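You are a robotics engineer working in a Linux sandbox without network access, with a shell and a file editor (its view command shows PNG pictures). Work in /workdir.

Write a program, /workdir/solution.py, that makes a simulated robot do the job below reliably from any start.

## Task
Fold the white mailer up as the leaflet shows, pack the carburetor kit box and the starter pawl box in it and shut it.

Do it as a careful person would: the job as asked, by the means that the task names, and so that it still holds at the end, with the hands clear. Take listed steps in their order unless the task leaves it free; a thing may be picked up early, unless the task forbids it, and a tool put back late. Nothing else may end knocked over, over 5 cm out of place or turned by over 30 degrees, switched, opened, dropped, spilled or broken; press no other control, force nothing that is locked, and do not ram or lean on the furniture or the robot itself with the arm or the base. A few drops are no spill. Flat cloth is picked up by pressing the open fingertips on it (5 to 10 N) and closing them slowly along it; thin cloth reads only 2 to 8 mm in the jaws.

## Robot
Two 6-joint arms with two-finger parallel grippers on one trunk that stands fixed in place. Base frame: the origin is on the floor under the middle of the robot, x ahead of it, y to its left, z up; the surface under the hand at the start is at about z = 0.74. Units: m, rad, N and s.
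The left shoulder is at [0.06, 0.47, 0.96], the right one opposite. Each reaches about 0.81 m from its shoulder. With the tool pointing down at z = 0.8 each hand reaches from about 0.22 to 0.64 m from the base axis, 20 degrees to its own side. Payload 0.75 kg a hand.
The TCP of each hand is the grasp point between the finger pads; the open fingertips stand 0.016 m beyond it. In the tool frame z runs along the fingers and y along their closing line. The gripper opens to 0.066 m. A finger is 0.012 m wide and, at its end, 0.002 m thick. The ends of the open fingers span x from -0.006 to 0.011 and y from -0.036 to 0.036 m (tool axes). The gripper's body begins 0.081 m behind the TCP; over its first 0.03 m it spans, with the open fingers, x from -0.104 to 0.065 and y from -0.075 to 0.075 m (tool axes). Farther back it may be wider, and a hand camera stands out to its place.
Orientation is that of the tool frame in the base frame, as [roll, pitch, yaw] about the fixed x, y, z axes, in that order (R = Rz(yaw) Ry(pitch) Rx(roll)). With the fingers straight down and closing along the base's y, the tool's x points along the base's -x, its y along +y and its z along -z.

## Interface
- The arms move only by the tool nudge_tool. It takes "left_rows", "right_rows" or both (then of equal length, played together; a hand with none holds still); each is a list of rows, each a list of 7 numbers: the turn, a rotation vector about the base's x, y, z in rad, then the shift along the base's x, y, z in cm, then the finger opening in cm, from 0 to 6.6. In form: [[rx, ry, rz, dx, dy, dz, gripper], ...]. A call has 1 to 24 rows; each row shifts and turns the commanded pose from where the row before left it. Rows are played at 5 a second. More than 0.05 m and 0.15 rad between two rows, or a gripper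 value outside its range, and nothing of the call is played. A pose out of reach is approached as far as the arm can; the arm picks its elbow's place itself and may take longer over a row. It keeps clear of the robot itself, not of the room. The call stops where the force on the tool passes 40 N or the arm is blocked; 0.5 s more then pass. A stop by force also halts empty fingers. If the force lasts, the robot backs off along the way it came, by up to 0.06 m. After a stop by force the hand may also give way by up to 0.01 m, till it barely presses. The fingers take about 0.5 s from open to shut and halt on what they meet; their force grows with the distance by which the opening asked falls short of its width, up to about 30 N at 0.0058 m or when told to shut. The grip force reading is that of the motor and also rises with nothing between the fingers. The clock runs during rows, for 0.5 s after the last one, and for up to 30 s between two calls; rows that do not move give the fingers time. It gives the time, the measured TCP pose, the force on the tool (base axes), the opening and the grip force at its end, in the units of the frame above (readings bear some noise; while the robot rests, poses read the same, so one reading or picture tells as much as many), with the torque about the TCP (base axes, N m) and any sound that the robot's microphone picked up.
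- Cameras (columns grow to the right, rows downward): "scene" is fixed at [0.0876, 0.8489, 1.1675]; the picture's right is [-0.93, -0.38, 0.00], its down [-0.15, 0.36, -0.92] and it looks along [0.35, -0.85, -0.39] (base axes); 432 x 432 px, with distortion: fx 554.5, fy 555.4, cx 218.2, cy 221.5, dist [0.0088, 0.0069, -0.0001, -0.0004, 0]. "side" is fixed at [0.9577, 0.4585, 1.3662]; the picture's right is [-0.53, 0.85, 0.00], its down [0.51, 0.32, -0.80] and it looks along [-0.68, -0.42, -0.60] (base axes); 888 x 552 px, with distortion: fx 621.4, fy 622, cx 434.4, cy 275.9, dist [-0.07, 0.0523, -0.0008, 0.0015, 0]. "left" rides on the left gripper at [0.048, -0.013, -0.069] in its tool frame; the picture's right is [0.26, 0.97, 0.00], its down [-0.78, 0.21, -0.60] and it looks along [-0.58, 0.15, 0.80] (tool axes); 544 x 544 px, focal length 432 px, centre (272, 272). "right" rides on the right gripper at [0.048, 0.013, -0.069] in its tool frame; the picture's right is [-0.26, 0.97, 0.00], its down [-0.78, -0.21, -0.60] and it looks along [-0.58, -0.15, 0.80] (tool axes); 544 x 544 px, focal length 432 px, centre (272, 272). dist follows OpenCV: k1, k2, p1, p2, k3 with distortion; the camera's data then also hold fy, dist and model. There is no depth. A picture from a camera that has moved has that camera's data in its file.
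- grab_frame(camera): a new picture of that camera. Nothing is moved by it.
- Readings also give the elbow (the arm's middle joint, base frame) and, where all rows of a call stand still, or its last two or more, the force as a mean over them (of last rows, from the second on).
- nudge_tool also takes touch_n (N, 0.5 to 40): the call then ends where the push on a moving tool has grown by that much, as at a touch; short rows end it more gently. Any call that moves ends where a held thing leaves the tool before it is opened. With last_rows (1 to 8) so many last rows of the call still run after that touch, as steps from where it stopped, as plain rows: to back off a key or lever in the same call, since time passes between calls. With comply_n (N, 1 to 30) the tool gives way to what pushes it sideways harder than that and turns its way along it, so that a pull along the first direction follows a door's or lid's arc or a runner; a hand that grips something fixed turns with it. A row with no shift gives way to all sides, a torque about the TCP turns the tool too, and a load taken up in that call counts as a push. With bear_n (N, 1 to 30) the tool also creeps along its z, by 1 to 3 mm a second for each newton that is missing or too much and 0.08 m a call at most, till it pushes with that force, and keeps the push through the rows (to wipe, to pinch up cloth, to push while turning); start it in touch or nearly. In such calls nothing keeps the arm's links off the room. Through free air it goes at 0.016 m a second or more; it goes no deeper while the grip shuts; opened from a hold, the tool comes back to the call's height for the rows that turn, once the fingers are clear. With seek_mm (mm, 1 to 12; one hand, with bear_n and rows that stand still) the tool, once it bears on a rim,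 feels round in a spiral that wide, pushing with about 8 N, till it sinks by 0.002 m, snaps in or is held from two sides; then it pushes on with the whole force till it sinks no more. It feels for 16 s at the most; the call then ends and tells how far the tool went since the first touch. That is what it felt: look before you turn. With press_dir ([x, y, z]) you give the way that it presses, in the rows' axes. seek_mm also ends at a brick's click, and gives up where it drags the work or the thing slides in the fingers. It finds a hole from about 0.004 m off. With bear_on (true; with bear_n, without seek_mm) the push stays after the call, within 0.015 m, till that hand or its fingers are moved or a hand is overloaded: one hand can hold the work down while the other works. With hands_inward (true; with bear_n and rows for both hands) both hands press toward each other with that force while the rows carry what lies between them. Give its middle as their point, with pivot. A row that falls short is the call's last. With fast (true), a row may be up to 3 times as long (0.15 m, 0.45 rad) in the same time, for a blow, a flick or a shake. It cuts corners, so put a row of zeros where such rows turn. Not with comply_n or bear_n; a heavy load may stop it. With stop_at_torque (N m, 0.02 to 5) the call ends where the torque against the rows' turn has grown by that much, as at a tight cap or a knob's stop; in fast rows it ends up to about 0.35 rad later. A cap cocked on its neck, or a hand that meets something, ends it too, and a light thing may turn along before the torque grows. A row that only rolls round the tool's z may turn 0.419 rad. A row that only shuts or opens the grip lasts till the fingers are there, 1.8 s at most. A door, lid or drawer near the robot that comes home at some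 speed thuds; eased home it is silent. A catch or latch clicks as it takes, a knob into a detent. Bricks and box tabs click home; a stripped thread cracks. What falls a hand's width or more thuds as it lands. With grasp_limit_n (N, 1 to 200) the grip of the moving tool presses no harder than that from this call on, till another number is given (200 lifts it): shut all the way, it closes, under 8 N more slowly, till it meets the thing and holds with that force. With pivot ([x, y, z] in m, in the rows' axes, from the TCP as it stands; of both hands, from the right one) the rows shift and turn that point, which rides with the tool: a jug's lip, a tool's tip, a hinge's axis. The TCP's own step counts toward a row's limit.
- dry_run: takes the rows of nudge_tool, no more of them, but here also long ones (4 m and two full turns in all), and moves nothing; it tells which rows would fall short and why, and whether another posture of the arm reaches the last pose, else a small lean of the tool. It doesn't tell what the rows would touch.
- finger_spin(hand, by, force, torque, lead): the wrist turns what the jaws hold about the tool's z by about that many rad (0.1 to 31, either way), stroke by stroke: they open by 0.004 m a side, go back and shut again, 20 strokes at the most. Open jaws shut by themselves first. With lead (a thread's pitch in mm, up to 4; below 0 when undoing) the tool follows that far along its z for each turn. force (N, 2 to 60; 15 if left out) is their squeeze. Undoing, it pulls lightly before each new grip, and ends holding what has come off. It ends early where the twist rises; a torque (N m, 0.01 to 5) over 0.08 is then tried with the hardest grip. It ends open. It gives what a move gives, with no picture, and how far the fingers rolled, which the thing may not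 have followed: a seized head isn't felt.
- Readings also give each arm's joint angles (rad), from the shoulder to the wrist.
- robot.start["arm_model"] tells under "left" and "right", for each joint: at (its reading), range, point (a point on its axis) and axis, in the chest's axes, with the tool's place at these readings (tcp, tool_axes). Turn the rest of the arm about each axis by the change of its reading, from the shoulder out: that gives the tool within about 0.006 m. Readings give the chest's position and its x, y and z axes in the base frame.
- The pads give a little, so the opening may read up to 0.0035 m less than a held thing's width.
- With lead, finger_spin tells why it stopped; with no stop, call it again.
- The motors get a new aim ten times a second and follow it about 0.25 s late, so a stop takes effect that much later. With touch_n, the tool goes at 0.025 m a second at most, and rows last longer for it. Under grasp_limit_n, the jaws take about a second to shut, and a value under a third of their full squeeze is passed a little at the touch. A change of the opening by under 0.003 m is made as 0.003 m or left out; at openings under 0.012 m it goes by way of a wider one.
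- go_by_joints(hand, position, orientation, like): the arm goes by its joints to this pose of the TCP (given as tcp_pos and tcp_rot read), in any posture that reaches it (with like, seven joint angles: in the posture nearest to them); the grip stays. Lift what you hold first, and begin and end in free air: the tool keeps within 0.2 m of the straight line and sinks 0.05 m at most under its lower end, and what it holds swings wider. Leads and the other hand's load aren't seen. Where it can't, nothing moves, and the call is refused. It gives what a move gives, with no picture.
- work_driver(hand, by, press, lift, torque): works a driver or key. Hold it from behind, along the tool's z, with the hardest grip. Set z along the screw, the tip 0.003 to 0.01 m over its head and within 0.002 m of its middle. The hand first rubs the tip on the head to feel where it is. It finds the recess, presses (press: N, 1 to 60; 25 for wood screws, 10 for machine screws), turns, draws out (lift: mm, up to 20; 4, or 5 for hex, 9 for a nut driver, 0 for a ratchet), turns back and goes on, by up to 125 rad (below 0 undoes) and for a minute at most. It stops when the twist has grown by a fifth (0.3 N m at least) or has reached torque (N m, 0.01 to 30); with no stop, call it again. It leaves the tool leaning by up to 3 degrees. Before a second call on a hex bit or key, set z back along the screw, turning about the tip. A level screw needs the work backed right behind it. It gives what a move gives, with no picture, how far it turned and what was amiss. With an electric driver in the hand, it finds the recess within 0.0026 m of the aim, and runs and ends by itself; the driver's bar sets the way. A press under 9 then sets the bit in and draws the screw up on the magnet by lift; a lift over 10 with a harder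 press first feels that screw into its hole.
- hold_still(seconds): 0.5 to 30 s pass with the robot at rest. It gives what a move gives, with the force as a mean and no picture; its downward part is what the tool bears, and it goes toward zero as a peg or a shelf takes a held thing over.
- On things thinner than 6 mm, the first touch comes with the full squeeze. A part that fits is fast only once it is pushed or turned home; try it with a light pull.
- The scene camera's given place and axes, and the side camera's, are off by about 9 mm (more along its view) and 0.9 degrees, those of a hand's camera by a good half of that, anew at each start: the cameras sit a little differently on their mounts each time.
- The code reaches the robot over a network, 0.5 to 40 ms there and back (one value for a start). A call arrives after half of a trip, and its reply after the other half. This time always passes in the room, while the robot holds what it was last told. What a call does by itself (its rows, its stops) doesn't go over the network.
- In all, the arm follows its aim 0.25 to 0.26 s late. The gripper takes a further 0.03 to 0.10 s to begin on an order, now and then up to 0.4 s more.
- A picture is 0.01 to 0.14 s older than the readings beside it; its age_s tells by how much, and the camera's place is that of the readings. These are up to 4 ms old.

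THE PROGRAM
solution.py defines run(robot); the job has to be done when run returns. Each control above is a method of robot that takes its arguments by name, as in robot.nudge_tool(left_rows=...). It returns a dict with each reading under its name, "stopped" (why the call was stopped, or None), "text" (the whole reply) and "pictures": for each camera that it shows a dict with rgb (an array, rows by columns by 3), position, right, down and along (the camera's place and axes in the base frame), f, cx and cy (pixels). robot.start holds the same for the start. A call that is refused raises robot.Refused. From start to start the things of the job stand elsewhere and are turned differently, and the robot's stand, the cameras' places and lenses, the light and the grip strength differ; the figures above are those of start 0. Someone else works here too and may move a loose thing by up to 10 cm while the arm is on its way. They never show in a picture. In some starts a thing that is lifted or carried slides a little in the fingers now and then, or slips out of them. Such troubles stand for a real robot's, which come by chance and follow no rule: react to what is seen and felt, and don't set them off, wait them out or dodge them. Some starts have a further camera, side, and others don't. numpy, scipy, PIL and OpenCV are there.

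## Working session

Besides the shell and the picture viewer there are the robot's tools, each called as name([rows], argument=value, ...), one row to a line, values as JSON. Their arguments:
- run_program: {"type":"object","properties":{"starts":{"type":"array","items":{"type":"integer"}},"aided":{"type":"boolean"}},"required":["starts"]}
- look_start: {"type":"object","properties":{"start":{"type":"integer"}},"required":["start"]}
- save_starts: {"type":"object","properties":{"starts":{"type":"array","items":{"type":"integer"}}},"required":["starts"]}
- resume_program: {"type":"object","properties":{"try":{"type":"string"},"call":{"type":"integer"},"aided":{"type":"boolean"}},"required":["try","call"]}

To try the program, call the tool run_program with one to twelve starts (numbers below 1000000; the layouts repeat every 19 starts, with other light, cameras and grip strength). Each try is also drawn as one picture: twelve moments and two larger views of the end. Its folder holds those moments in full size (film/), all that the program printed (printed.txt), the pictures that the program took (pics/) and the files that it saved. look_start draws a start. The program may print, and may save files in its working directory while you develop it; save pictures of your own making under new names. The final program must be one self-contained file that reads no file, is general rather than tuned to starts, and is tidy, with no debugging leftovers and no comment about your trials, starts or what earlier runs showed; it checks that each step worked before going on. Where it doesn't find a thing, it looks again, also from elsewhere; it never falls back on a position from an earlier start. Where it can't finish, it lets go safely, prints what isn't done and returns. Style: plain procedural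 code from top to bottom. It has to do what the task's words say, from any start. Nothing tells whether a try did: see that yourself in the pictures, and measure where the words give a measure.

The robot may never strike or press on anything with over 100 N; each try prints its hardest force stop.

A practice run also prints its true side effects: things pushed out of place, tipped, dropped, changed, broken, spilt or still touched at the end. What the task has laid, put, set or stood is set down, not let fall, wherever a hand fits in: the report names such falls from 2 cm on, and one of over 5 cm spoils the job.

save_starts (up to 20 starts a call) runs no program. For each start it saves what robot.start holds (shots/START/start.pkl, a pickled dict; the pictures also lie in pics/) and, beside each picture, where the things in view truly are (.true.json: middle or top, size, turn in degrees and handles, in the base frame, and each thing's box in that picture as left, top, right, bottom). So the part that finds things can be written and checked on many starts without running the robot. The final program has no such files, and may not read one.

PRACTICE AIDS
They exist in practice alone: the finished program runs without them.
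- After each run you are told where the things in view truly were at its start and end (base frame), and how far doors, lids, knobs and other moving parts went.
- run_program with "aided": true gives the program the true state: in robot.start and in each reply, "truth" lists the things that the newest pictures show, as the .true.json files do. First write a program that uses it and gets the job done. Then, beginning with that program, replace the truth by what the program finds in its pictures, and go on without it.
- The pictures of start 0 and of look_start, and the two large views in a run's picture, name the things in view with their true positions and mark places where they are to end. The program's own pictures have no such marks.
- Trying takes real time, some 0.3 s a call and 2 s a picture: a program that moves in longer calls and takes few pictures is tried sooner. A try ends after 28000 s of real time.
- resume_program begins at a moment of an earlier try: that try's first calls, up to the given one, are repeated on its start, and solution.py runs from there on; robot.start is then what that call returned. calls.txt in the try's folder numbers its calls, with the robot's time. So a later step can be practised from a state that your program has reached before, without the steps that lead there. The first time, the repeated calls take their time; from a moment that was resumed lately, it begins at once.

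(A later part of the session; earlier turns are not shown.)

```bash
cd /workdir; cat src/e_look.py
```

```text
# ---------------------------------------------------------------- edges in pictures

def edge_view(picture):
    """A picture made ready for fitting: its camera, its slopes, and how edge-like each pixel is in eight directions."""
    rgb = picture["rgb"].astype(np.float32)
    logs = cv2.GaussianBlur(np.log(rgb[..., ::2] + 15), (0, 0), 0.9)
    slopes = [cv2.Sobel(logs, -1, 1, 0) / 8, cv2.Sobel(logs, -1, 0, 1) / 8]
    dark = cv2.morphologyEx((cv2.blur(rgb.max(2), (3, 3)) < 48).astype(np.uint8), cv2.MORPH_OPEN, np.ones((7, 7)))
    hidden = finger_mask(picture) | cv2.dilate(dark, np.ones((7, 7))) * (picture["name"] in FIXED)
    total = (slopes[0] ** 2 + slopes[1] ** 2).sum(2)
    fine, coarse = [], []
    for angle in np.arange(8) * np.pi / 8:
        power = ((slopes[0] * np.cos(angle) + slopes[1] * np.sin(angle)) ** 2).sum(2)
        edge = power / (power + 0.05 ** 2) * (power / (total + 1e-9)) ** 6 * (hidden == 0)
        edge = cv2.GaussianBlur(edge, (0, 0), 0.8)
        fine.append(cv2.GaussianBlur(cv2.dilate(edge, np.ones((3, 3))), (0, 0), 1.0))
        coarse.append(cv2.GaussianBlur(cv2.dilate(edge, np.ones((7, 7))), (0, 0), 2.5))
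    return dict(picture=picture, camera=camera_of(picture), slopes=slopes, hidden=hidden,
                charts=np.array([fine, coarse]))


def in_view(view, points, tangents):
    """Where edge points fall in a picture, the edges' normals there, and whether the picture shows that place."""
    uv = project(points, view["camera"], view["picture"])
    along = project(points + tangents * 1e-3, view["camera"], view["picture"]) - uv
    normals = along[..., ::-1] * [1, -1] / (np.linalg.norm(along, axis=-1, keepdims=True) + 1e-9)
    shown = inside(uv, view["picture"], 4)
    cells = np.round(uv * shown[..., None]).astype(int)
    return uv, normals, shown & (view["hidden"][cells[..., 1], cells[..., 0]] == 0)


def support(view, points, tangents, level=0):
    """For each edge point: how edge-like the picture is there, whether it is shown, and a number for its pixel cell."""
    uv, normals, shown = in_view(view, points, tangents)
    u, v = np.moveaxis(np.round(uv * shown[..., None]).astype(int), -1, 0)
    way = np.round(np.arctan2(normals[..., 1], normals[..., 0]) * 8 / np.pi).astype(int) % 8
    return view["charts"][level][way, v, u], shown, (u // 5 * 1000 + v // 5) * 2 + way // 4


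def nearest_steps(view, uv, normals, signs, reach):
    """The offsets (px) along the normals to the best steps: rising for sign 1, falling for -1, either for 0."""
    s = np.arange(-reach - 1, reach + 1.1, 0.5)
    spots = (uv[:, None] + normals[:, None] * s[:, None]).astype(np.float32)
    slope = sum(cv2.remap(view["slopes"][k], spots, None, cv2.INTER_LINEAR) * normals[:, k, None, None] for k in (0, 1))
    steep = np.linalg.norm(slope, axis=2) * (slope.sum(2) * signs[:, None] >= 0)
    peaks = (steep[:, 1:-1] >= steep[:, :-2]) & (steep[:, 1:-1] > steep[:, 2:])
    best = np.argmax(peaks * np.minimum(steep[:, 1:-1], 0.15) * np.exp(-0.7 * (s[1:-1] / reach) ** 2), axis=1)
    rows = np.arange(len(best))
    before, top, after = (steep[rows, best + k] for k in range(3))
    return s[best + 1] + 0.25 * (after - before) / np.maximum(2 * top - before - after, 1e-6), top * peaks[rows, best]


def refine(views, x, spread, lines, seen_lines, reaches):
    """Move the figures x, and the cameras a little, till a thing's lines lie on the steps in the pictures.

    lines(x) gives points and tangents; seen_lines(view, x) picks (index, sign, weight) for one picture.
    """
    count, prior = len(x), x
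    slack = np.array([[0.001] * 3 + [0.003] * 3] * len(views)).ravel()
    spread, state = np.r_[spread, slack], np.zeros(count + len(slack))
    cameras = [view["camera"] for view in views]

    def moved(k, change):
        return cameras[k][0] + change[:3], rot(change[3:]) @ cameras[k][1]

    for reach in reaches:
        points, tangents = lines(x)
        nudged = np.array([lines(x + step)[0] for step in np.diag(spread[:count] * 0.01)])
        normal, pull = np.eye(len(state)), -state
        for k, view in enumerate(views):
            own = slice(count + 6 * k, count + 6 * k + 6)
            change = (state * spread)[own]
            view["camera"] = moved(k, change)
            index, signs, weights = seen_lines(view, x)
            uv, normals, shown = in_view(view, points[index], tangents[index])
            if not shown.any():
                continue
            offsets, steep = nearest_steps(view, uv * shown[:, None], normals, signs, reach)
            weights = weights * shown * steep ** 2 / (steep ** 2 + 0.04 ** 2)
            weights /= 4 * (1 + (offsets / (0.35 * reach)) ** 2)
            rates = np.zeros((len(state), len(index)))
            rates[:count] = ((project(nudged[:, index], view["camera"], view["picture"]) - uv) * normals).sum(2) * 100
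            shaken = [project(points[index], moved(k, change + step), view["picture"])
                      for step in np.diag(spread[own] * 0.01)]
            rates[own] = ((np.array(shaken) - uv) * normals).sum(2) * 100
            normal, pull = normal + rates * weights @ rates.T, pull + rates @ (weights * offsets)
        state = state + np.linalg.solve(normal, pull)
        x = prior + (state * spread)[:count]
    for k, view in enumerate(views):
        view["camera"] = cameras[k]
    return x


# ---------------------------------------------------------------- the mailer in pictures

NAMES = list(PANELS)


def panel_edges(step):
    """Points along all cut edges and creases: panel number, place (m), tangent, and whether it is a crease."""
    rows = []
    for number, (parent, _, _, outline) in enumerate(PANELS.values()):
        for a, b in zip(np.array(outline), np.roll(outline, -1, 0)):
            along, count = unit(b - a), max(round(np.linalg.norm(b - a) / step), 1)
            for p in a + (b - a) * (np.arange(count)[:, None] + 0.5) / count:
                beyond = on_blank(LABELS, p + [along[1], -along[0]])
                other = NAMES[beyond] if beyond < 255 else ""
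                if not other or PANELS[other][0] != NAMES[number]:
                    rows.append([number, *p / 1000, 0, *along, 0, other == parent])
    rows = np.array(rows)
    return rows[:, 0].astype(int), rows[:, 1:4], rows[:, 4:7], rows[:, 7] > 0


EDGE_PANEL, EDGE_POINT, EDGE_WAY, CREASE = panel_edges(5)
EDGE_PARENT = np.array([NAMES.index(panel[0] or "floor") for panel in PANELS.values()])[EDGE_PANEL]


def figures():
    """The mailer's place and its folds as one vector."""
    return np.r_[NOW["place"], [NOW["folds"][name] for name in NAMES[1:]]]


def posed(x):
    """The panels' frames, the edge points and their tangents, for these figures."""
    R, t = map(np.array, zip(*panel_frames(x[:3], dict(zip(NAMES[1:], x[3:]))).values()))
    return (R, t, np.einsum("nij,nj->ni", R[EDGE_PANEL], EDGE_POINT) + t[EDGE_PANEL],
            np.einsum("nij,nj->ni", R[EDGE_PANEL], EDGE_WAY))


def unhidden(camera, R, t, points):
    """Which edge points no panel hides from a camera. Creases count where they are bent toward it."""
    eye = np.einsum("pi,pij->pj", camera[0] - t, R)
    heights = R[:, :, 2] @ points.T - (R[:, :, 2] * t).sum(1)[:, None]
    panel, point = np.nonzero(heights * np.sign(eye[:, 2:]) < -0.001)
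    local = np.einsum("ni,nij->nj", points[point] - t[panel], R[panel])
    crossing = local + (eye[panel] - local) * (local[:, 2:] / (local[:, 2:] - eye[panel, 2:]))
    seen = np.ones(len(points), bool)
    seen[point[on_blank(LABELS, crossing * 1000) == panel]] = False
    bent = (R[EDGE_PANEL, :, 2] * R[EDGE_PARENT, :, 2]).sum(1) < 0.85
    return seen & (~CREASE | bent & (np.minimum(eye[EDGE_PANEL, 2], eye[EDGE_PARENT, 2]) < 0))


def mailer_score(views, x, level=0):
    """How well the pictures bear out these figures: edges that are there count for them, missing ones against."""
    R, t, points, tangents = posed(x)
    score = count = 0
    for view in views:
        seen = unhidden(view["camera"], R, t, points)
        value, shown, cells = support(view, points[seen], tangents[seen], level)
        first = np.unique(cells[shown], return_index=True)[1]
        weights = np.where(CREASE[seen][shown][first], 0.5, 1)
        score, count = score + weights @ (value[shown][first] - 0.3), count + weights.sum()
    return score, count


def mailer_lines(x):
    """Both corner lines of each cut edge, inner face first; for creases the outer corner."""
    R, _, points, tangents = posed(x)
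    inward = R[EDGE_PANEL, :, 2]
    faces = np.where(CREASE[:, None], (inward + R[EDGE_PARENT, :, 2]) * 0.7, inward) * CARD / 2
    return np.vstack([points + faces, points - faces]), np.vstack([tangents, -tangents])


def seen_mailer_lines(view, x):
    """A cut edge that faces the camera is a dark band between two steps; any other shows one step."""
    R, t, points, tangents = posed(x)
    seen = unhidden(view["camera"], R, t, points)
    toward = view["camera"][0] - points
    inner = (toward * R[EDGE_PANEL, :, 2]).sum(1) > 0
    width = (toward * np.cross(tangents, R[EDGE_PANEL, :, 2])).sum(1) / (toward ** 2).sum(1) * CARD
    band = ~CREASE & (width * view["picture"]["f"] > 0.8)
    index = np.flatnonzero(np.r_[seen & ~CREASE & (inner | band), seen & (CREASE | ~inner | band)])
    edge = index % len(points)
    return index, band[edge], np.where(CREASE[edge], 0.2, np.where(band[edge], 0.7, 1))


def best_place(views, x, distance, degrees, sure):
    """The figures with the place that fits the sure edges best, within a distance and a turn."""
    R, t, points, tangents = posed(x)
    shifts = np.pad(lattice([-distance] * 2, [distance] * 2, max(0.005, distance / 18)), ((0, 0), (0, 1)))
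    turns = np.radians(np.linspace(-degrees, degrees, int(degrees / 2.5) * 2 + 1))
    scores = np.zeros((len(turns), len(shifts)))
    for view in views:
        picked = np.flatnonzero(unhidden(view["camera"], R, t, points) & sure & ~CREASE)[::3]
        for k, spin in enumerate(rot(EZ * angle) for angle in turns):
            moved = (points[picked] - t[0]) @ spin.T + t[0] + shifts[:, None]
            value, shown, _ = support(view, moved, tangents[picked] @ spin.T, 1)
            scores[k] += ((value - 0.3) * shown).sum(1)
    k, i = np.unravel_index(scores.argmax(), scores.shape)
    return np.r_[x[:2] + shifts[i, :2], x[2] + turns[k], x[3:]]


def scan_fold(views, x, name, expected, price, level):
    """The figures with the angle of one fold that fits best; leaving the expected angle has a price."""
    k = NAMES.index(name) + 2
    low, high = {"ear": (-60, 150), "wing": (-24, 150), "flap": (-9, 130)}.get(name.split()[-1], (-3, 115))
    step = 1.5 if name in ("back", "lid") else 3

    def worth(angle):
        score, _ = mailer_score(views, np.r_[x[:k], angle, x[k + 1:]], level)
        return score - price * min(abs(angle - expected[k]) / 20, 1)

    best = max([x[k], *np.arange(low, high, 2 * step)], key=worth)
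    return np.r_[x[:k], max(best + step * np.array([0, -1, 1, -0.5, 0.5]), key=worth), x[k + 1:]]


def lineage(name):
    return [name] + lineage(PANELS[name][0]) if name else []


def loose_folds(doubt):
    """The folds that may have changed: not those that are still flat and untouched, nor those in a locked side."""
    locked = [hand + part for hand in SIDE if NOW["folds"][hand + " outer"] > 85
              for part in (" front ear", " back ear", " top", " inner")]
    return [name for name in NAMES[1:] if name not in locked and (NOW["folds"][name] or name in doubt)]


def fit_mailer(views, doubt, distance, degrees):
    """The mailer's figures as the pictures show them, and the share of its edges that they bear out."""
    expected, free = figures(), loose_folds(doubt)
    sure = np.array([not set(lineage(name)) & set(doubt) for name in NAMES])[EDGE_PANEL]
    spread = np.r_[0.01, 0.01, 0.1, [8 if name in free else 0.3 for name in NAMES[1:]]]
    x = best_place(views, expected, distance, degrees, sure)
    for level, reaches in ((1, (7, 5, 4)), (0, (4, 3, 2.5, 2))):
        for name in free:
            x = scan_fold(views, x, name, expected, 4 if name in doubt else 10, level)
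        x = refine(views, x, spread, mailer_lines, seen_mailer_lines, reaches)
    score, count = mailer_score(views, x)
    return x, score / max(count, 1) + 0.3


def look_pose(hand, azimuth=-64, distance=0.38):
    x, y, _ = at(0, 15, 0)
    target = np.array([np.clip(x, 0.33, 0.42), np.clip(y, -0.1, 0.1), TABLE + 0.04])
    return view_pose(hand, target, tilted(azimuth * SIDE[hand], 8), distance)


def look(*doubt):
    """Find the mailer's place and folds anew; doubt names the folds that were just worked on."""
    best = (0.0, None)
    for azimuth, distance in ((-64, 0.38), (-40, 0.42)):
        for hand in outward(SIDE):
            fly_empty(hand, look_pose(hand, azimuth, distance))
        views = [edge_view(snap(name)) for name in (*SIDE, *FIXED) if name in SIDE or name in NOW]
        for reach, degrees in ((0.025, 8), (0.06, 25), (0.13, 50)):
            x, share = fit_mailer(views, doubt, reach, degrees)
            best = max(best, (share, x), key=lambda found: found[0])
            trace(("fit", reach, round(share, 2)))
            if share > 0.55:
                break
        if best[0] > 0.52:
            break
    if best[0] < 0.45:
        raise Stuck("the mailer is not seen well enough")
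    NOW["place"] = best[1][:3]
    NOW["folds"].update({name: best[1][NAMES.index(name) + 2] for name in loose_folds(doubt)})


# ---------------------------------------------------------------- the small boxes in pictures

SIZES = {"carburetor kit box": np.array([0.085, 0.052, 0.018]), "starter pawl box": np.array([0.065, 0.042, 0.02])}


def box_colour(name, picture):
    """From 0 to 1: how much each pixel has of the blue or the orange of this box's print."""
    red, green, blue = np.moveaxis(np.log(cv2.GaussianBlur(picture["rgb"].astype(np.float32), (0, 0), 0.8) + 8), 2, 0)
    if name == "carburetor kit box":
        return np.clip((blue - red - 0.05) / 0.3, 0, 1) * (blue - green > 0.15)
    return np.clip((red - blue - 1.35) / 0.5, 0, 1) * (red - green > 0.62) * (green - blue > 0.6)


def box_edges(size):
    """Points on a box's twelve edges, their tangents, and the normals of the two faces that meet there."""
    rows = []
    for along, first, second in ((EX, EY, EZ), (EY, EZ, EX), (EZ, EX, EY)):
        for t in np.linspace(-0.42, 0.42, int(size @ along / 0.004)):
            rows += [[(along * t + (first * a + second * b) / 2) * size, along, first * a, second * b]
                     for a in (-1, 1) for b in (-1, 1)]
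    return np.moveaxis(np.array(rows), 1, 0)


def box_edge_weights(edges, middle, axes, eye):
    """1 for a box's edges that face this eye, less for its lower ones, 0 for those behind it."""
    points, _, first, second = edges
    toward = (eye - middle) @ axes - points
    facing = np.maximum((toward * first).sum(1), (toward * second).sum(1)) > 0
    return facing * np.where(first[:, 2] + second[:, 2] > 0, 1, 0.4)


def fit_box(name, size, views, x, spread, pose_of):
    """Refine the figures x that set a box's pose. Also gives how far the pictures bear out its edges and colour."""
    edges = box_edges(size)

    def lines(x):
        middle, axes = pose_of(x)
        return middle + edges[0] @ axes.T, edges[1] @ axes.T

    def seen_lines(view, x):
        weights = box_edge_weights(edges, *pose_of(x), view["camera"][0])
        return np.flatnonzero(weights), np.zeros(np.count_nonzero(weights)), weights[weights > 0]

    scale = views[0]["picture"]["f"] / np.linalg.norm(pose_of(x)[0] - views[0]["camera"][0]) / 1000
    x = refine(views, x, spread, lines, seen_lines, [max(round(reach * scale), 2) for reach in (3.5, 2.5, 1.5, 1, 1)])
    middle, axes = pose_of(x)
    top = middle + (lattice([-0.45, -0.45, 0.5], [0.45, 0.45, 0.5], 0.1) * size) @ axes.T
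    borne = colour = weight = count = 0
    for view in views:
        value, shown, _ = support(view, *lines(x))
        weights = box_edge_weights(edges, middle, axes, view["camera"][0]) * shown
        uv, _, shown = in_view(view, top, EX)
        borne, weight = borne + value @ weights, weight + weights.sum()
        colour, count = colour + sample(box_colour(name, view["picture"]), uv) @ shown, count + shown.sum()
    return x, borne / max(weight, 20) * min(colour / max(count, 40) / 0.2, 1)


def find_level_box(name, size, base, picture, near=None, reach=0.03):
    """A box of this length, width and height that rests by base above the table, anywhere or near a point.

    None if the hand's picture does not show it.
    """
    view = edge_view(picture)
    colour, top = box_colour(name, picture) * (view["hidden"] == 0), TABLE + base + size[2]
    printed = np.maximum(colour, np.clip((paleness(picture["rgb"]) + 0.62) / 0.15, 0, 1))
    low, high = ([0.16, -0.62], [0.75, 0.56]) if near is None else (near[:2] - reach, near[:2] + reach)
    spots = np.pad(lattice(low, high, 0.008), ((0, 0), (0, 1))) + EZ * top
    patch = lattice([-0.016, -0.016, 0], [0.016, 0.016, 0], 0.006)
    uv = project(spots[:, None] + patch, view["camera"], picture)
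    amount = (sample(colour, uv) * inside(uv, picture)).mean(1)
    edges, face, found = box_edges(size), lattice([-0.43, -0.42, 0], [0.43, 0.42, 0], 0.12) * size, []
    while amount.max() > 0.12 and len(found) < 3:
        seed = spots[amount.argmax()]
        amount[np.linalg.norm(spots - seed, axis=1) < 0.06] = 0
        places, choices = seed + np.pad(lattice([-0.033] * 2, [0.033] * 2, 0.003), ((0, 0), (0, 1))), []
        for yaw in np.radians(np.arange(0, 180, 5.0)):
            axes = rot(EZ * yaw)
            weights = box_edge_weights(edges, seed, axes, view["camera"][0])
            value, shown, _ = support(view, places[:, None] + (edges[0] - EZ * size / 2) @ axes.T, edges[1] @ axes.T, 1)
            uv, _, on_face = in_view(view, places[:, None] + face @ axes.T, EX)
            score = ((value - 0.3) * shown) @ weights / weights.sum() + ((sample(printed, uv) - 0.6) * on_face).mean(1)
            score += np.minimum((sample(colour, uv) * on_face).mean(1), 0.45)
            choices.append((score.max(), *places[score.argmax(), :2], yaw, top - size[2] / 2 + 0.001))
        found.append(fit_box(name, size, [view], np.array(max(choices)[1:]), np.array([0.005, 0.005, 0.08, 0.001]),
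                             lambda x: (x[[0, 1, 3]], rot(EZ * x[2]))))
    x, share = max(found, key=lambda fit: fit[1], default=(None, 0))
    trace(("box", name[:4], size[2], base, round(share, 2)))
    return dict(middle=x[[0, 1, 3]], yaw=x[2], size=size, base=base, share=share) if share > 0.4 else None


def find_box(name, picture, near=None):
    """A box that lies flat on the table or, as after a slip, on its long side or on the mailer's rim. Or None."""
    flat, on_side = SIZES[name], SIZES[name][[0, 2, 1]]
    box = find_level_box(name, flat, 0, picture, near)
    if box and box["share"] > 0.7:
        return box
    tipped, high = find_level_box(name, on_side, 0, picture, near), find_level_box(name, flat, 0.07, picture, near)
    if high and np.any(np.abs(in_mailer(high["middle"])[:2]) > [100, 65]):
        high = None
    return max(filter(None, (box, tipped, high)), key=lambda fit: fit["share"] + 0.1 * (fit is box), default=None)


def picture_of(hand, target, distance):
    """A picture of a spot on the table from any pose that is free, or None."""
    for tilt in (-12, 5, -30):
        for veer in (0, -45, 45, -90, 90, -135, 135):
            pose = view_pose(hand, target, tilted(heading(hand, target) + veer * SIDE[hand], tilt), distance)
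            if roomy(hand, pose):
                fly_empty(hand, pose)
                return snap(hand)
    return None


def look_for_box(name):
    """Find a small box: where it was last seen, or else by looking over the table, one half after the other."""
    side = -np.sign(SLOTS[name])
    spots = [(x, y * way) for way in (side, -side)
             for x, y in ((0.38, 0.33), (0.48, 0.2), (0.33, 0.14), (0.36, 0.47), (0.52, 0.38))]
    box = NOW["boxes"].get(name)
    for x, y in ([box["middle"][:2]] if box else []) + spots:
        hand = "left" if y > 0 else "right"
        park(OTHER[hand])
        picture = picture_of(hand, np.array([x, y, TABLE]), 0.34)
        box = picture and find_box(name, picture)
        if box:
            picture = picture_of(hand, box["middle"], 0.25)
            box = NOW["boxes"][name] = picture and find_box(name, picture, box["middle"]) or box
            return box
    raise Stuck("the %s was not found" % name)
```

```bash
cd /workdir; cat src/c_see.py src/d_cal.py; cat dev/exp.py dev/aided_stub.py; cat solution.py
```

```text
# ---------------------------------------------------------------- cameras

def camera_as_read(picture):
    axes = np.c_[picture["right"], picture["down"], picture["along"]]
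    return np.array(picture["position"], float), Rotation.from_matrix(axes).as_matrix()


def project(points, camera, picture):
    """Pixels for points in the base frame, with the picture's lens."""
    local = (points - camera[0]) @ camera[1]
    depth = np.maximum(local[..., 2], 1e-3)
    x, y = local[..., 0] / depth, local[..., 1] / depth
    if "dist" in picture:
        k1, k2, p1, p2, k3 = picture["dist"]
        r = np.minimum(x * x + y * y, 1.2)
        m = 1 + k1 * r + k2 * r * r + k3 * r ** 3
        x, y = x * m + 2 * p1 * x * y + p2 * (r + 2 * x * x), y * m + p1 * (r + 2 * y * y) + 2 * p2 * x * y
    return np.stack([x * picture["f"] + picture["cx"] - 0.5,
                     y * picture.get("fy", picture["f"]) + picture["cy"] - 0.5], -1)


def sample(image, uv):
    return map_coordinates(image, [uv[..., 1], uv[..., 0]], order=1, mode="nearest")


def inside(uv, picture, margin=3):
    height, width = picture["rgb"].shape[:2]
    return (uv.min(-1) > margin) & (uv[..., 0] < width - 1 - margin) & (uv[..., 1] < height - 1 - margin)


def nominal_mount(hand):
    """The hand camera's pose in the fingertip frame, as designed."""
    s = SIDE[hand]
    axes = np.c_[[0.256 * s, 0.9666, 0], [-0.7757, 0.2056 * s, -0.5967], [-0.5768, 0.1528 * s, 0.8024]]
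    return np.array([0.0478, -0.0127 * s, -0.0692]) - TIP, Rotation.from_matrix(axes).as_matrix()


def hand_camera(hand, q, cal=None):
    cal = ARM[hand]["cal"] if cal is None else cal
    p, R = tip_from_joints(hand, q, cal)
    place, axes = ARM[hand]["mount"]
    return p + R @ place, R @ rot(cal[12:15]) @ axes


def snap(name):
    """A new picture; a hand's picture carries the joint readings and the finger opening."""
    picture = dict(NOW["robot"].grab_frame(camera=name)["pictures"][name], name=name)
    if name in SIDE:
        picture.update(joints=joints(name), gap=gap(name))
    return picture


def camera_of(picture):
    if picture["name"] in SIDE:
        return hand_camera(picture["name"], picture["joints"])
    return NOW.get(picture["name"]) or camera_as_read(picture)


def strongest_steps(image, uv, normals, reach, skip=None):
    """Along each normal, where the image falls most steeply, and by how much."""
    s = np.arange(-reach - 2, reach + 2.1, 0.5)
    spots = uv[:, None] + normals[:, None] * s[None, :, None]
    values = sample(image, spots)
    fall, s = values[:, :-4] - values[:, 4:], s[2:-2]
    if skip is not None:
        fall[sample(skip, spots)[:, 2:-2] > 0] = 0
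    best = np.argmax(fall * (1 - 0.3 * np.abs(s) / (reach + 2)), 1)
    top = fall[np.arange(len(best)), best]
    weight = np.maximum(fall - 0.6 * top[:, None], 0) * (np.abs(np.arange(len(s)) - best[:, None]) < 5)
    return uv + normals * ((weight * s).sum(1) / (weight.sum(1) + 1e-9))[:, None], top


def finger_edges(picture, mount):
    """Pixels on the fingers' outlines near their ends, with outward normals."""
    corners = np.array([[8.5, 2.3, 0], [16.6, 19.8, -40], [8.5, 0, 0], [-1.3, 0, 0], [-15.7, 4.1, -40]])
    points, normals = [], []
    for s in (-1, 1):
        ends = (corners + [-TIP[0] * 1000, picture["gap"] / 2, 0]) * [1, s, 1] / 1000
        for a, b, sign, count in ((0, 1, 1, 12), (2, 3, -1, 6), (3, 4, -1, 12)):
            uv = project(ends[a] + (ends[b] - ends[a]) * np.linspace(0.1, 0.8, count)[:, None], mount, picture)
            along = unit(uv[-1] - uv[0])
            points.append(uv)
            normals.append(np.tile(np.array([along[1], -along[0]]) * s * sign, (count, 1)))
    return np.vstack(points), np.vstack(normals)


def fit_mount(hand, pictures):
    """Where the camera sits on the hand, from the open fingers' outlines in its pictures."""
    place, axes = nominal_mount(hand)
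    picture = pictures[0]
    red = np.percentile([p["rgb"][..., 0] for p in pictures], 75, axis=0)
    dark = -cv2.GaussianBlur(np.minimum(red, 130).astype(np.float32), (0, 0), 0.8)
    x = np.zeros(6)

    def mount(x):
        return place + x[:3] * 0.004, rot(x[3:] * 0.007) @ axes

    for reach in (70, 50, 30, 15, 8, 4, 3):
        uv, normals = finger_edges(picture, mount(x))
        found, fall = strongest_steps(dark, uv, normals, reach)
        good = (fall > 12) & inside(uv, picture)
        x = least_squares(lambda x: np.r_[((finger_edges(picture, mount(x))[0] - found) * normals).sum(1)[good]
                                          / max(reach / 6, 0.5), x], x, loss="soft_l1").x
    ARM[hand]["mount"] = mount(x)


def finger_mask(picture):
    """Where the picture's own fingers may be."""
    mask = np.zeros(picture["rgb"].shape[:2], np.uint8)
    if picture["name"] in SIDE:
        body = np.array([[-6.5, -1, 1.5], [6.5, -1, 1.5], [-6.5, 4, 1.5], [6.5, 4, 1.5], [-24, 2, -50], [18, 2, -50],
                         [-24, 26, -50], [18, 26, -50], [-33, 2, -75], [20, 2, -62], [-33, 36, -75], [20, 36, -62]])
        for s in (-1, 1):
            uv = project((body + [0, picture["gap"] / 2, 0]) * [1, s, 1] / 1000, ARM[picture["name"]]["mount"], picture)
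            cv2.fillConvexPoly(mask, cv2.convexHull(np.clip(uv, -5000, 5000).astype(np.int32)), 1)
    return mask


def from_above(picture, camera, xs, ys, height):
    """The picture laid on a level plane (rows along ys, columns along xs), and where it is valid."""
    gx, gy = np.meshgrid(xs, ys)
    points = np.dstack([gx, gy, np.full_like(gx, height)])
    uv = project(points, camera, picture).astype(np.float32)
    rgb = cv2.remap(cv2.GaussianBlur(picture["rgb"], (0, 0), 0.8), uv[..., 0], uv[..., 1], cv2.INTER_LINEAR)
    hidden = cv2.remap(finger_mask(picture), uv[..., 0], uv[..., 1], cv2.INTER_NEAREST)
    ahead = (points - camera[0]) @ camera[1][:, 2] > 0.02
    return rgb.astype(np.float32), inside(uv, picture) & ahead & (hidden == 0)


# ---------------------------------------------------------------- the flat blank

def paleness(rgb):
    """High on white card and paper, low on wood, whether lit or shaded."""
    return np.log((rgb[..., 2] + 6.0) / (rgb[..., 0] + 6.0))


def pale_limit(picture):
    """The paleness midway between that of the wood and that of the card, for this picture's camera."""
    key = "limit " + picture["name"]
    if key not in NOW:
        rims = [at(0, 0, 0) + (RIM + RIM_OUT * out) @ rot(EZ * NOW["place"][2]).T for out in (0.008, -0.008)]
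        uv = [project(rim, camera_of(picture), picture) for rim in rims]
        NOW[key] = np.mean([np.median(sample(paleness(picture["rgb"]), u[inside(u, picture)])) for u in uv])
    return NOW[key]


def search_blank(picture, camera, near=None):
    """The flat blank's place (x, y, yaw) whose rim best parts pale card from brown wood."""
    cell = 0.004
    xs, ys = np.arange(-0.15, 0.9, cell), np.arange(-0.7, 0.7, cell)
    rgb, valid = from_above(picture, camera, xs, ys, TABLE + CARD)
    valid &= rgb[..., 0] > 45
    pale = paleness(rgb)
    weight = cv2.GaussianBlur(valid.astype(np.float32), (0, 0), 1.5)
    pale = cv2.GaussianBlur(pale * valid, (0, 0), 1.5) / (weight + 1e-3)
    slope = np.dstack([cv2.Sobel(pale, -1, 1, 0), cv2.Sobel(pale, -1, 0, 1)]) / 8
    slope *= ((weight > 0.8) / np.maximum(np.linalg.norm(slope, axis=2), 0.05))[..., None]
    half, best = 75, (-1.0, None)
    yaws = np.arange(-180, 180, 3.0) if near is None else np.degrees(near[2]) + np.arange(-21, 22, 3.0)
    gx, gy = np.meshgrid(xs[half:-half], ys[half:-half])
    allowed = gx > 0.12 if near is None else np.hypot(gx - near[0], gy - near[1]) < 0.13
    for yaw in yaws:
        R = turn(EZ, yaw)
        spots = np.round((RIM @ R.T)[:, :2] / cell).astype(int) + half
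        pattern = np.zeros((2 * half + 1, 2 * half + 1, 2), np.float32)
        pattern[spots[:, 1], spots[:, 0]] = -(RIM_OUT @ R.T)[:, :2]
        score = cv2.matchTemplate(slope.astype(np.float32), pattern, cv2.TM_CCORR) * allowed / len(RIM)
        k = np.unravel_index(score.argmax(), score.shape)
        if score[k] > best[0]:
            best = (float(score[k]), np.array([gx[k], gy[k], np.radians(yaw)]))
    return best


def fit_camera_to_blank(picture, camera, place, reaches=(30, 20, 12, 8, 5, 4, 3)):
    """The camera's pose in the blank's frame, its covariance and the count of rim points that fit."""
    R, t = panel_frames(place, {})["floor"]
    start = (R.T @ (camera[0] - t), R.T @ camera[1])
    rgb = picture["rgb"].astype(np.float32)
    blue = cv2.GaussianBlur(np.log(rgb[..., 2] + 8), (0, 0), 0.8)
    skip = finger_mask(picture) | cv2.dilate((cv2.blur(rgb[..., 0], (3, 3)) < 40).astype(np.uint8), np.ones((5, 5)))
    x = np.zeros(6)

    def moved(x):
        return start[0] + x[:3], rot(x[3:]) @ start[1]

    for reach in reaches:
        uv = project(RIM, moved(x), picture)
        along = project(RIM + np.cross(EZ, RIM_OUT) * 1e-3, moved(x), picture) - uv
        normals = -np.c_[along[:, 1], -along[:, 0]] / (np.linalg.norm(along, axis=1)[:, None] + 1e-9)
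        facing = ((moved(x)[0] - RIM) * RIM_OUT).sum(1) > 0
        rim = RIM - np.outer(facing, EZ) * CARD * 0.3
        found, fall = strongest_steps(blue, uv, normals, reach, skip)
        seen = inside(uv, picture) & (sample(skip, uv) == 0)
        good = seen & (fall > 0.15)
        if good.sum() < 25:
            return None
        scale = max(reach / 6, 0.5) * np.where(facing[good], 3.0, 1.0)
        fit = least_squares(lambda x: np.r_[((project(rim[good], moved(x), picture) - found[good])
                                             * normals[good]).sum(1) / scale, x[:3] / 0.02, x[3:] / 0.08],
                            x, loss="cauchy", x_scale=[0.01] * 3 + [0.03] * 3)
        x = fit.x
    fitting = int((np.abs(fit.fun[:-6]) < 2.5).sum())
    if fitting < 0.6 * seen.sum():
        return None
    return moved(x), np.linalg.inv(fit.jac.T @ fit.jac) * 4, fitting


def fit_arms(views, place):
    """Both arms' calibration and the blank's place, from pictures with known poses over the blank."""
    spread = np.array([0.02] * 3 + [0.07] * 3 + [0.005] * 3 + [0.001] * 3 + [0.005] * 3)
    weights = [np.linalg.inv(np.linalg.cholesky(cov + np.diag([4e-4 ** 2] * 3 + [1.5e-3 ** 2] * 3)))
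               for _, _, cov in views]

    def unpack(x):
        both = np.r_[np.zeros(6), x[30:33] * 0.005, np.zeros(6)]
        return ({"left": x[:15] * spread + both, "right": x[15:30] * spread + both},
                place + x[33:] * [0.05, 0.05, 0.2])

    def errors(x):
        cals, where = unpack(x)
        R, t = rot(EZ * where[2]), np.array([where[0], where[1], TABLE + CARD / 2])
        out = [x]
        for (picture, seen, _), weight in zip(views, weights):
            p, axes = hand_camera(picture["name"], picture["joints"], cals[picture["name"]])
            out.append(weight @ np.r_[R.T @ (p - t) - seen[0], rotvec(R.T @ axes @ seen[1].T)])
        return np.concatenate(out)

    x = least_squares(errors, np.zeros(36), max_nfev=8).x
    fit = least_squares(errors, x, loss="soft_l1", f_scale=2.0, max_nfev=25)
    cals, NOW["place"] = unpack(fit.x)
    for hand in SIDE:
        ARM[hand]["cal"] = cals[hand]
        ARM[hand]["goal"] = tip_from_joints(hand, ARM[hand]["aim"])
    trace(("cal", np.linalg.norm(fit.fun[36:].reshape(-1, 6), axis=1).round(1).tolist()))


# ---------------------------------------------------------------- first look and calibration

# ways to look at the blank: veer from the shoulder's line, tilt, spin (degrees), and distance (m)
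VIEWS = [(0, 0, 0, 0.36), (20, 30, 60, 0.24), (-25, 25, 90, 0.33), (25, 42, 130, 0.3),
         (25, 25, -90, 0.33), (0, 10, -45, 0.24), (-25, 42, -130, 0.3), (0, 30, -110, 0.22)]


def park_pose(hand):
    return np.array([0.32, 0.36 * SIDE[hand], 0.97]), tilted(-20 * SIDE[hand], 0)


def heading(hand, point):
    d = point - shoulder(hand)
    return np.degrees(np.arctan2(d[1], d[0]))


def view_pose(hand, target, axes, distance):
    """The fingertip pose with these axes whose camera looks at target from that distance."""
    place, camera_axes = ARM[hand]["mount"]
    return target - axes @ camera_axes[:, 2] * distance - axes @ place, axes


def roomy(hand, pose):
    """In reach, and clear of everything."""
    return (reachable(hand, pose)
            and room(hand, joints_for_tip(hand, pose), hand_blocks(hand, OPEN), *obstacles(hand)) > 0.018)


def outward(hands):
    """The hands in the order in which they should leave the work: the innermost first."""
    return sorted(hands, key=lambda hand: SIDE[hand] * tip(hand)[0][1])


def retreat():
    """Let go and draw both hands back."""
    command_anew({hand: tip(hand) for hand in SIDE})
    if NOW["carrying"]:
        put_back()
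    grip(4, {"grasp_limit_n": 200}, **{hand: min(max(gap(hand) + 12, 30), OPEN) for hand in SIDE})
    for hand in SIDE:
        pose = raised(tip(hand), 4)
        if pose[0][2] < TABLE + 0.17:
            move(step=10, **{hand: [pose, drawn_back(pose, 75)]})


def fly_empty(hand, pose):
    """Fly the open hand to a pose, drawing back and starting afresh if it is held up."""
    try:
        fly(hand, pose, OPEN)
    except Stuck:
        retreat()
        fly(hand, pose, OPEN)


def park(*hands):
    for hand in outward(hands):
        fly_empty(hand, park_pose(hand))


def find_blank():
    """The flat blank's rough place, from the fixed cameras and, if need be, from the hands'."""
    pictures = [snap(name) for name in FIXED if name in NOW["robot"].start["pictures"]]
    score, place = max((search_blank(p, camera_of(p)) for p in pictures), key=lambda found: found[0])
    for hand, x in (("left", 0.34), ("right", 0.34), ("left", 0.44), ("right", 0.44)):
        if score > 0.3:
            break
        fly_empty(hand, view_pose(hand, np.array([x, 0, TABLE]), tilted(-60 * SIDE[hand], 0), 0.42))
        picture = snap(hand)
        score, place = max((score, place), search_blank(picture, camera_of(picture)), key=lambda found: found[0])
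        park(hand)
    trace(("blank", score, place))
    if score < 0.2:
        raise Stuck("the flat mailer was not found")
    NOW["place"] = place


def blank_view(picture, reaches=(30, 20, 12, 8, 5, 4, 3)):
    camera = camera_of(picture)
    return fit_camera_to_blank(picture, camera, search_blank(picture, camera, NOW["place"])[1], reaches)


def fixed_views():
    """Pictures of the fixed cameras, each with the camera's pose over the flat blank, or None."""
    pictures = [snap(name) for name in FIXED if name in NOW["robot"].start["pictures"]]
    return [(picture, blank_view(picture, (12, 8, 5, 4, 3, 2))) for picture in pictures]


def blank_pictures(hand, angles):
    """Pictures of the flat blank by a hand's camera, from these ways of looking."""
    pictures, side = [], SIDE[hand]
    for veer, tilt, spin, distance in angles:
        targets = [at(0, 45, 0) + EY * side * back for back in (0, 0.04, 0.08, 0.12)]
        poses = (view_pose(hand, target, tilted(heading(hand, target) + veer * side, tilt, spin * side), distance)
                 for target in targets)
        pose = next((pose for pose in poses if roomy(hand, pose)), None)
        if pose:
            fly_empty(hand, pose)
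            pictures.append(snap(hand))
    park(hand)
    if pictures:
        ARM[hand]["pictures"] += pictures
        fit_mount(hand, ARM[hand]["pictures"])
    return pictures


def calibrate(angles):
    """Learn from pictures of the flat blank where the hands and the fixed cameras truly are. Gives the pictures.

    They are taken again if the fixed cameras show that the blank was moved meanwhile.
    """
    for _ in range(3):
        before = fixed_views()
        pictures = blank_pictures("left", angles) + blank_pictures("right", angles)
        after = fixed_views()
        shifts = [np.median(np.abs(project(RIM, old[0], picture) - project(RIM, new[0], picture))) if old and new
                  else np.inf for (picture, old), (_, new) in zip(before, after) if old or new]
        views = [(picture, *fit[:2]) for picture, fit in zip(pictures, map(blank_view, pictures)) if fit]
        trace(("cal", len(pictures), len(views), np.round(shifts, 1).tolist()))
        if min(shifts, default=0) < 1.5 and min(sum(view[0]["name"] == hand for view in views) for hand in SIDE) > 1:
            break
        find_blank()
        angles = VIEWS
    else:
        raise Stuck("the hands' cameras did not see the flat mailer well")
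    fit_arms(views, NOW["place"])
    R, t = panel_frames(NOW["place"], {})["floor"]
    for picture, fit in after:
        if fit:
            NOW[picture["name"]] = (t + R @ fit[0][0], R @ fit[0][1])
    return pictures + [picture for picture, _ in after]


def find_leaflet(pictures):
    """How far ahead the leaflet's foot stands: the first long run of paper beyond the blank."""
    cell = 0.004
    xs, ys = np.arange(0.45, 0.85, cell), np.arange(-0.45, 0.45, cell)
    local = in_mailer(np.dstack([*np.meshgrid(xs, ys), np.full((len(ys), len(xs)), TABLE)]))
    votes, seen = 0, 0
    for picture in pictures:
        rgb, valid = from_above(picture, camera_of(picture), xs, ys, TABLE)
        valid &= rgb[..., 0] > 45
        if valid.any():
            bright = rgb[..., 0] > 0.7 * np.median(rgb[..., 0][valid])
            votes, seen = votes + (valid & bright & (paleness(rgb) > pale_limit(picture))), seen + valid
    paper = (votes > 0.5 * seen) & (off_card(local) > 12)
    runs = np.flatnonzero(paper.sum(0) * cell > 0.12)
    if len(runs):
        NOW["leaflet"] = max(xs[runs[0]] - 0.008, 0.56)
from lib import *
import lib
LOG=open('log.txt','w')
def pr(*a):
    print(*[np.round(x,1).tolist() if isinstance(x,np.ndarray) else (round(float(x),3) if isinstance(x,(float,np.floating)) else x) for x in a],file=LOG,flush=True)
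def short(n): return ''.join(w[0] for w in n.split()).upper() if ' ' in n else n
def T(*names):
    pl,f,th=truth_of(NOW.get('truth',[]))
    s=' '.join(f'{short(n)}={v:.{int(abs(v)<6)}f}' for n,v in f.items() if (not names and abs(v)>3.5) or any(k in n for k in names))
    if pl is not None and 'tref' in NOW:
        pl=to_cal(pl); d=in_mailer(np.r_[pl[:2],th['white mailer']['centre'][2]]); s+=f" |d {d[0]:.0f} {d[1]:.0f} {d[2]:.0f} {(np.degrees(pl[2]-NOW['place'][2])+180)%360-180:.0f} t{th['white mailer']['tilt']}"
    return s
def H(h): 
    r=NOW['reply']; p=in_mailer(tip(h)[0]); g=in_mailer(ARM[h]['goal'][0])
    return f"{h[0]}:({p[0]:.0f},{p[1]:.0f},{p[2]:.1f}) e({p[0]-g[0]:.0f},{p[1]-g[1]:.0f},{p[2]-g[2]:.0f}) F{np.round(np.array(r[h+'_wrist_force'])@rot(EZ*NOW['place'][2])).astype(int).tolist()}".replace(', ',',')+(' STOP '+r['stopped'][:60] if r['stopped'] else '')
def setup(robot,tag):
    begin(Proxy(robot)); fn=f'/workdir/dev/cal_{tag}.pkl'
    if os.path.exists(fn):
        c=pickle.load(open(fn,'rb'))
        for h in SIDE: ARM[h].update(cal=c[h][0],mount=c[h][1]); ARM[h]['goal']=tip(h)
        NOW['place']=c['place']
        away()
    else:
        e=calibrate(); pr('cal',e,NOW['place'].tolist()); 
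        for h in SIDE: pr(h,ARM[h]['cal']*1000)
        pickle.dump(dict(place=NOW['place'],**{h:(ARM[h]['cal'],ARM[h]['mount']) for h in SIDE}),open(fn,'wb'))
    t=truth_of(robot.start['truth'])[0]; NOW['toff']=NOW['place']-t
def true_place():
    pl=truth_of(NOW['truth'])[0]; return pl+NOW['toff']

def finger(x,y,z,R,opening=66.0):
    """pose that puts the lower finger's end at x,y,z"""
    p,A=pose_at((x,y,z),R); return p+A[:,1]*opening/2000*np.sign(A[2,1]),A
def FH(h,opening=66.0):
    p,A=tip(h); g,B=ARM[h]['goal']; s=np.sign(B[2,1]); p=in_mailer(p-A[:,1]*opening/2000*s); g=in_mailer(g-B[:,1]*opening/2000*s)
    return f"{h[0]}f:({p[0]:.0f},{p[1]:.0f},{p[2]:.1f}) e({p[0]-g[0]:.0f},{p[1]-g[1]:.0f},{p[2]-g[2]:.1f}) F{np.round(np.array(NOW['reply'][h+'_wrist_force'])@rot(EZ*NOW['place'][2])).astype(int).tolist()}".replace(', ',',')

import copy
class Proxy:
    def __init__(s,robot,n=0): s.r=robot; s.start=robot.start; s.Refused=robot.Refused; s.n=n; s.log=[]
    def __getattr__(s,name):
        f=getattr(s.r,name)
        def g(**k):
            s.n+=1; r=f(**k)
            if name=='go_by_joints' and s.n>3: pr('GBJ',k['hand'],r['stopped'])
            if name=='nudge_tool':
                s.log.append(({h:ARM[h]['command'] for h in SIDE},{a:b for a,b in r.items() if a not in('pictures','truth')}))
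                snd=[l for l in r['text'].split('\n') if 'sound' in l.lower() or 'click' in l.lower()]
                if snd: pr('SOUND',snd)
                if any('out of reach' in k for k in r): pr('REACH',[k for k in r if 'out of reach' in k][0][:40])
                if r['stopped']: pr('STOPPED',r['stopped'][:NOW.get('stoplen',100)])
            if 'truth' in r: NOW['truth']=r['truth']
            return r
        return g
def ck(name,say=True):
    n=NOW['robot'].n
    if say: pr('CK',name,n,'t',NOW['reply']['t'])
    now={k:v for k,v in NOW.items() if k not in('robot','views')}; now['reply']={k:v for k,v in now['reply'].items() if k!='pictures'}
    pickle.dump((n,now,{h:dict(a,pictures=[]) for h,a in ARM.items()}),open(f'ck_{n}.pkl','wb'))
def resume(robot,run,n):
    n,now,arm=pickle.load(open(_g.glob(f'/workdir/runs/{run}*/ck_{n}.pkl')[0],'rb'))
    NOW.update(now); ARM.update(arm); NOW['robot']=Proxy(robot,n)
def dump(): pickle.dump((NOW['robot'].log,ARM),open('calls.pkl','wb'))
def FM(f): return rot(EZ*NOW['place'][2])@np.array(f,float)
def hold(s): NOW['reply']=NOW['robot'].hold_still(seconds=s)
def EH(side='right'):
    f=truth_of(NOW['truth'])[1]; a=np.radians(np.cumsum([f.get(side+' '+n,np.nan) for n in('outer','top','inner')]))
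    return f"edge {88.2+np.cos(a)@[69.1,6.8,67.4]:.1f},{np.sin(a)@[69.1,6.8,67.4]:.1f}"
def trace(tag,*hands):
    pr(' ',tag,*[H(h) for h in hands],T())
lib.trace=trace
def to_cal(p):
    t,c=NOW['tref']; d=c[2]-t[2]; return np.r_[c[:2]+rot(EZ*d)[:2,:2]@(np.array(p[:2])-t[:2]),p[2]+d]
def true_look(*doubt):
    if 'tref' not in NOW: return
    tr=[]; NOW['tag']=('look',NOW['robot'].n,doubt,NOW['place'].copy(),dict(NOW['folds']),list(NOW['packed']),NOW['tref'])
    for h in outward(SIDE): fly(h,look_pose(h),OPEN)
    for n in ('left','right')+tuple(n for n in FIXED if n in NOW['robot'].start['pictures']): snap(n); tr+=NOW['truth']
    NOW['unseen']=[d for d in doubt if d not in truth_of(tr)[1]]
    if NOW['unseen']: pr('UNSEEN',NOW['unseen'])
    NOW['tag']=None; NOW['truth']=tr; pl,f,th=truth_of(tr); old=NOW['place']
    if pl is not None: NOW['place']=to_cal(pl); NOW['place'][2]=old[2]+(NOW['place'][2]-old[2]+np.pi)%(2*np.pi)-np.pi
    NOW['folds'].update(f); pr('LOOK',NOW['robot'].n,NOW['place']*[1000,1000,57.3],'moved',(NOW['place']-old)*[1000,1000,57.3],T().split('|')[0])
    ck('auto',False)
def true_box(name):
    h='left' if 'carb' in name else 'right'; th=truth_of(NOW['robot'].start['truth'])[2]
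    guess=NOW['boxes'][name]['middle'] if name in NOW['boxes'] else np.array(th[name]['centre'])
    NOW['tag']=('box',name,NOW['place'].copy(),dict(NOW['folds']),NOW['tref']); park(OTHER[h])
    for v in (-45,45):
        pose=view_pose(h,guess,tilted(heading(h,guess)+v,0),0.27)
        if roomy(h,pose): fly(h,pose,OPEN); snap(h)
    NOW['tag']=None; t=truth_of(NOW['truth'])[2][name]; p=to_cal([*t['centre'][:2],np.radians(t['yaw'])])
    NOW['boxes'][name]=dict(middle=np.r_[p[:2],t['centre'][2]],yaw=p[2],size=np.array(t['size'])); pr('BOX',name[:4],p*[1000,1000,57.3],t['tilt'])
_cal=lib.calibrate
def aided_cal(a):
    NOW['tag']=('cal',len(a)); r=_cal(a); NOW['tag']=None
    if NOW.get('truth'):
        t=truth_of([x for p in REC[-6:] for x in p['truth']])[0]; c=NOW['place'].copy(); t[2]=c[2]+(t[2]-c[2]+np.pi)%(2*np.pi)-np.pi
        NOW['tref']=(t,c); pr('toff',(c-t)*[1000,1000,57.3])
    return r
lib.calibrate=aided_cal
def use_truth(): lib.look=true_look; lib.look_for_box=true_box
def F(n): return truth_of(NOW['truth'])[1].get(n,np.nan)
def away():
    for h in SIDE: fly(h,park_pose(h))

_play=lib.play
def dev_play(paths,grips=None,free=False,**o):
    import inspect
    where=[f'{f.function}:{f.lineno}' for f in inspect.stack()[1:5] if f.function not in('move','fly','<module>')][:1]
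    for h,path in paths.items():
        if OTHER[h] in paths: continue
        pl,bx,lf=NOW['place'],NOW['boxes'],NOW['leaflet']; NOW.update(place=None,boxes={},leaflet=9)
        pts,rad=obstacles(h); lib.TABLE=0
        g=ARM[h]['grip'] if not grips or h not in grips else float(np.broadcast_to(grips[h],len(path))[-1])
        qs=np.array([joints_for_tip(h,p) for p in path])
        c=min(room(h,q,hand_blocks(h,g),pts,rad) for q in qs[::-2])
        lib.TABLE=0.74; NOW.update(place=pl,boxes=bx,leaflet=lf)
        if c<0.008: pr('   TIGHT',h,where,round(c*1000))
        if qs[:,2].min()<0.5 or abs(qs[:,3]).max()>2.75 or qs[:,4].min()<0.22 or qs[:,4].max()>2.05 or abs(qs[:,5]).max()>2.97: pr('   JOINTS',h,where,qs[:,2:].min(0),qs[:,2:].max(0))
    return _play(paths,grips,free,**o)
lib.play=dev_play
BOXN={'carb':'carburetor kit box','pawl':'starter pawl box'}
def true_boxes():
    th=truth_of(NOW['truth'])[2]
    for k,n in BOXN.items():
        if n in th: NOW['boxes'][k]=dict(middle=np.array(th[n]['centre'])+[*NOW['toff'][:2],0],yaw=np.radians(th[n]['yaw']),size=np.array(th[n]['size']))
def B():
    th=truth_of(NOW['truth'])[2]
    return ' '.join(f"{k}{np.round(in_mailer(np.array(th[n]['centre'])+[*NOW['toff'][:2],0])).tolist()} y{th[n]['yaw']-np.degrees(NOW['place'][2]):.0f} t{th[n]['tilt']}" for k,n in BOXN.items() if n in th)
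# recording of pictures for offline vision work
REC=[]
_snap=lib.snap
def rec_snap(name):
    p=_snap(name); REC.append(dict({k:v for k,v in p.items() if k!='rgb'},png=cv2.imencode('.png',p['rgb'])[1].tobytes(),truth=NOW.get('truth'),tag=NOW.get('tag'),
        hands={h:(joints(h),gap(h)) for h in SIDE},cam=camera_of(p),mount=ARM[name]['mount'] if name in SIDE else None,t=NOW['reply']['t'])); return p
lib.snap=snap=rec_snap
def save_rec(**k): pickle.dump(dict(pics=REC,arm={h:dict(a,pictures=[]) for h,a in ARM.items()},now={a:b for a,b in NOW.items() if a not in('robot','views','reply')},**k),open('rec.pkl','wb'))
def load_rec(run):
    d=pickle.load(open(sorted(_g.glob(f"/workdir/runs/{run}*/rec.pkl"))[0],'rb'))
    for p in d['pics']: p['rgb']=cv2.imdecode(np.frombuffer(p.pop('png'),np.uint8),1)
    ARM.update(d['arm']); NOW.clear(); NOW.update(d['now']); return d
import glob as _g

def go(robot,first=0,last=9,back=None):
    t0=time.time()
    try:
        if back: resume(robot,*back)
        else: begin(Proxy(robot))
        for st in list(STAGES.values())[first:last]: st()
        pr('DONE')
    except Stuck as e: pr('FAILED',str(e))
    except Exception as e:
        import traceback; pr(traceback.format_exc())
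    finally:
        pr('calls',NOW['robot'].n,'pics',len(REC),'cpu',round(time.process_time()),'real',round(time.time()-t0)); save_rec(start=robot.start.get('truth'))

_look=lib.look; _lfb=lib.look_for_box
def seen_look(*doubt):
    NOW['tag']=('look',NOW['robot'].n,doubt,NOW['place'].copy(),dict(NOW['folds']),list(NOW['packed']),NOW.get('tref')); old=NOW['place'].copy(); k=len(REC)
    try: _look(*doubt)
    finally: NOW['tag']=None
    f=NOW['folds']; s=' '.join(f'{short(n)}={v:.0f}' for n,v in f.items() if abs(v)>7)
    if 'tref' in NOW:
        NOW['truth']=[t for p in REC[k:] for t in p['truth']]; pl,tf,th=truth_of(NOW['truth'])
        s+=' ERR '+' '.join(f'{short(n)}{f[n]-v:+.0f}' for n,v in tf.items() if abs(f[n]-v)>(2 if n in('front','back') else 8))
        if pl is not None: e=to_cal(pl)-NOW['place']; e[2]=(e[2]+np.pi)%(2*np.pi)-np.pi; s+=str((e*[1000,1000,57.3]).round().astype(int).tolist())
    pr('LOOK',NOW['robot'].n,(NOW['place']*[1000,1000,57.3]).round().astype(int),'moved',((NOW['place']-old)*[1000,1000,57.3]).round().astype(int),s); ck('auto',False)
def seen_box(name):
    NOW['tag']=('box',name,NOW['place'].copy(),dict(NOW['folds']),NOW.get('tref'))
    try: b=_lfb(name)
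    finally: NOW['tag']=None
    pr('BOX',name[:4],b['middle']*1000,np.degrees(b['yaw'])); return b
lib.look=seen_look; lib.look_for_box=seen_box
_resume=resume
def resume(robot,run,n):
    _resume(robot,run,n)
    for b in NOW['boxes'].values(): b.setdefault('base',0)
import sys
sys.path.insert(0,'/workdir/dev')
from exp import *
def run(robot):
    go(robot)
import sys
sys.path.insert(0,'/workdir/dev')
from drop import *
_move=lib.move; cnt={'right':0,'left':0,'pack':0}
def mv(step=15.0,grips=None,**k):
    if step==2.5 and grips:
        h=next(iter(grips)); cnt[h]+=1
        if h=='right' and cnt[h]==1: raise Stuck('injected')
        if h=='left' and cnt[h]<=4: return True
    if step==3 and NOW['carrying']:
        cnt['pack']+=1
        if cnt['pack']==1: raise Stuck('injected')
    return _move(step,grips,**k)
lib.move=mv
def run(robot):
    resume(robot,'062_start19',547)
    try:
        fold_sides(); pack_boxes(); show(); shut(); pr('DONE')
    except Stuck as e: pr('FAILED',str(e)); show()
```

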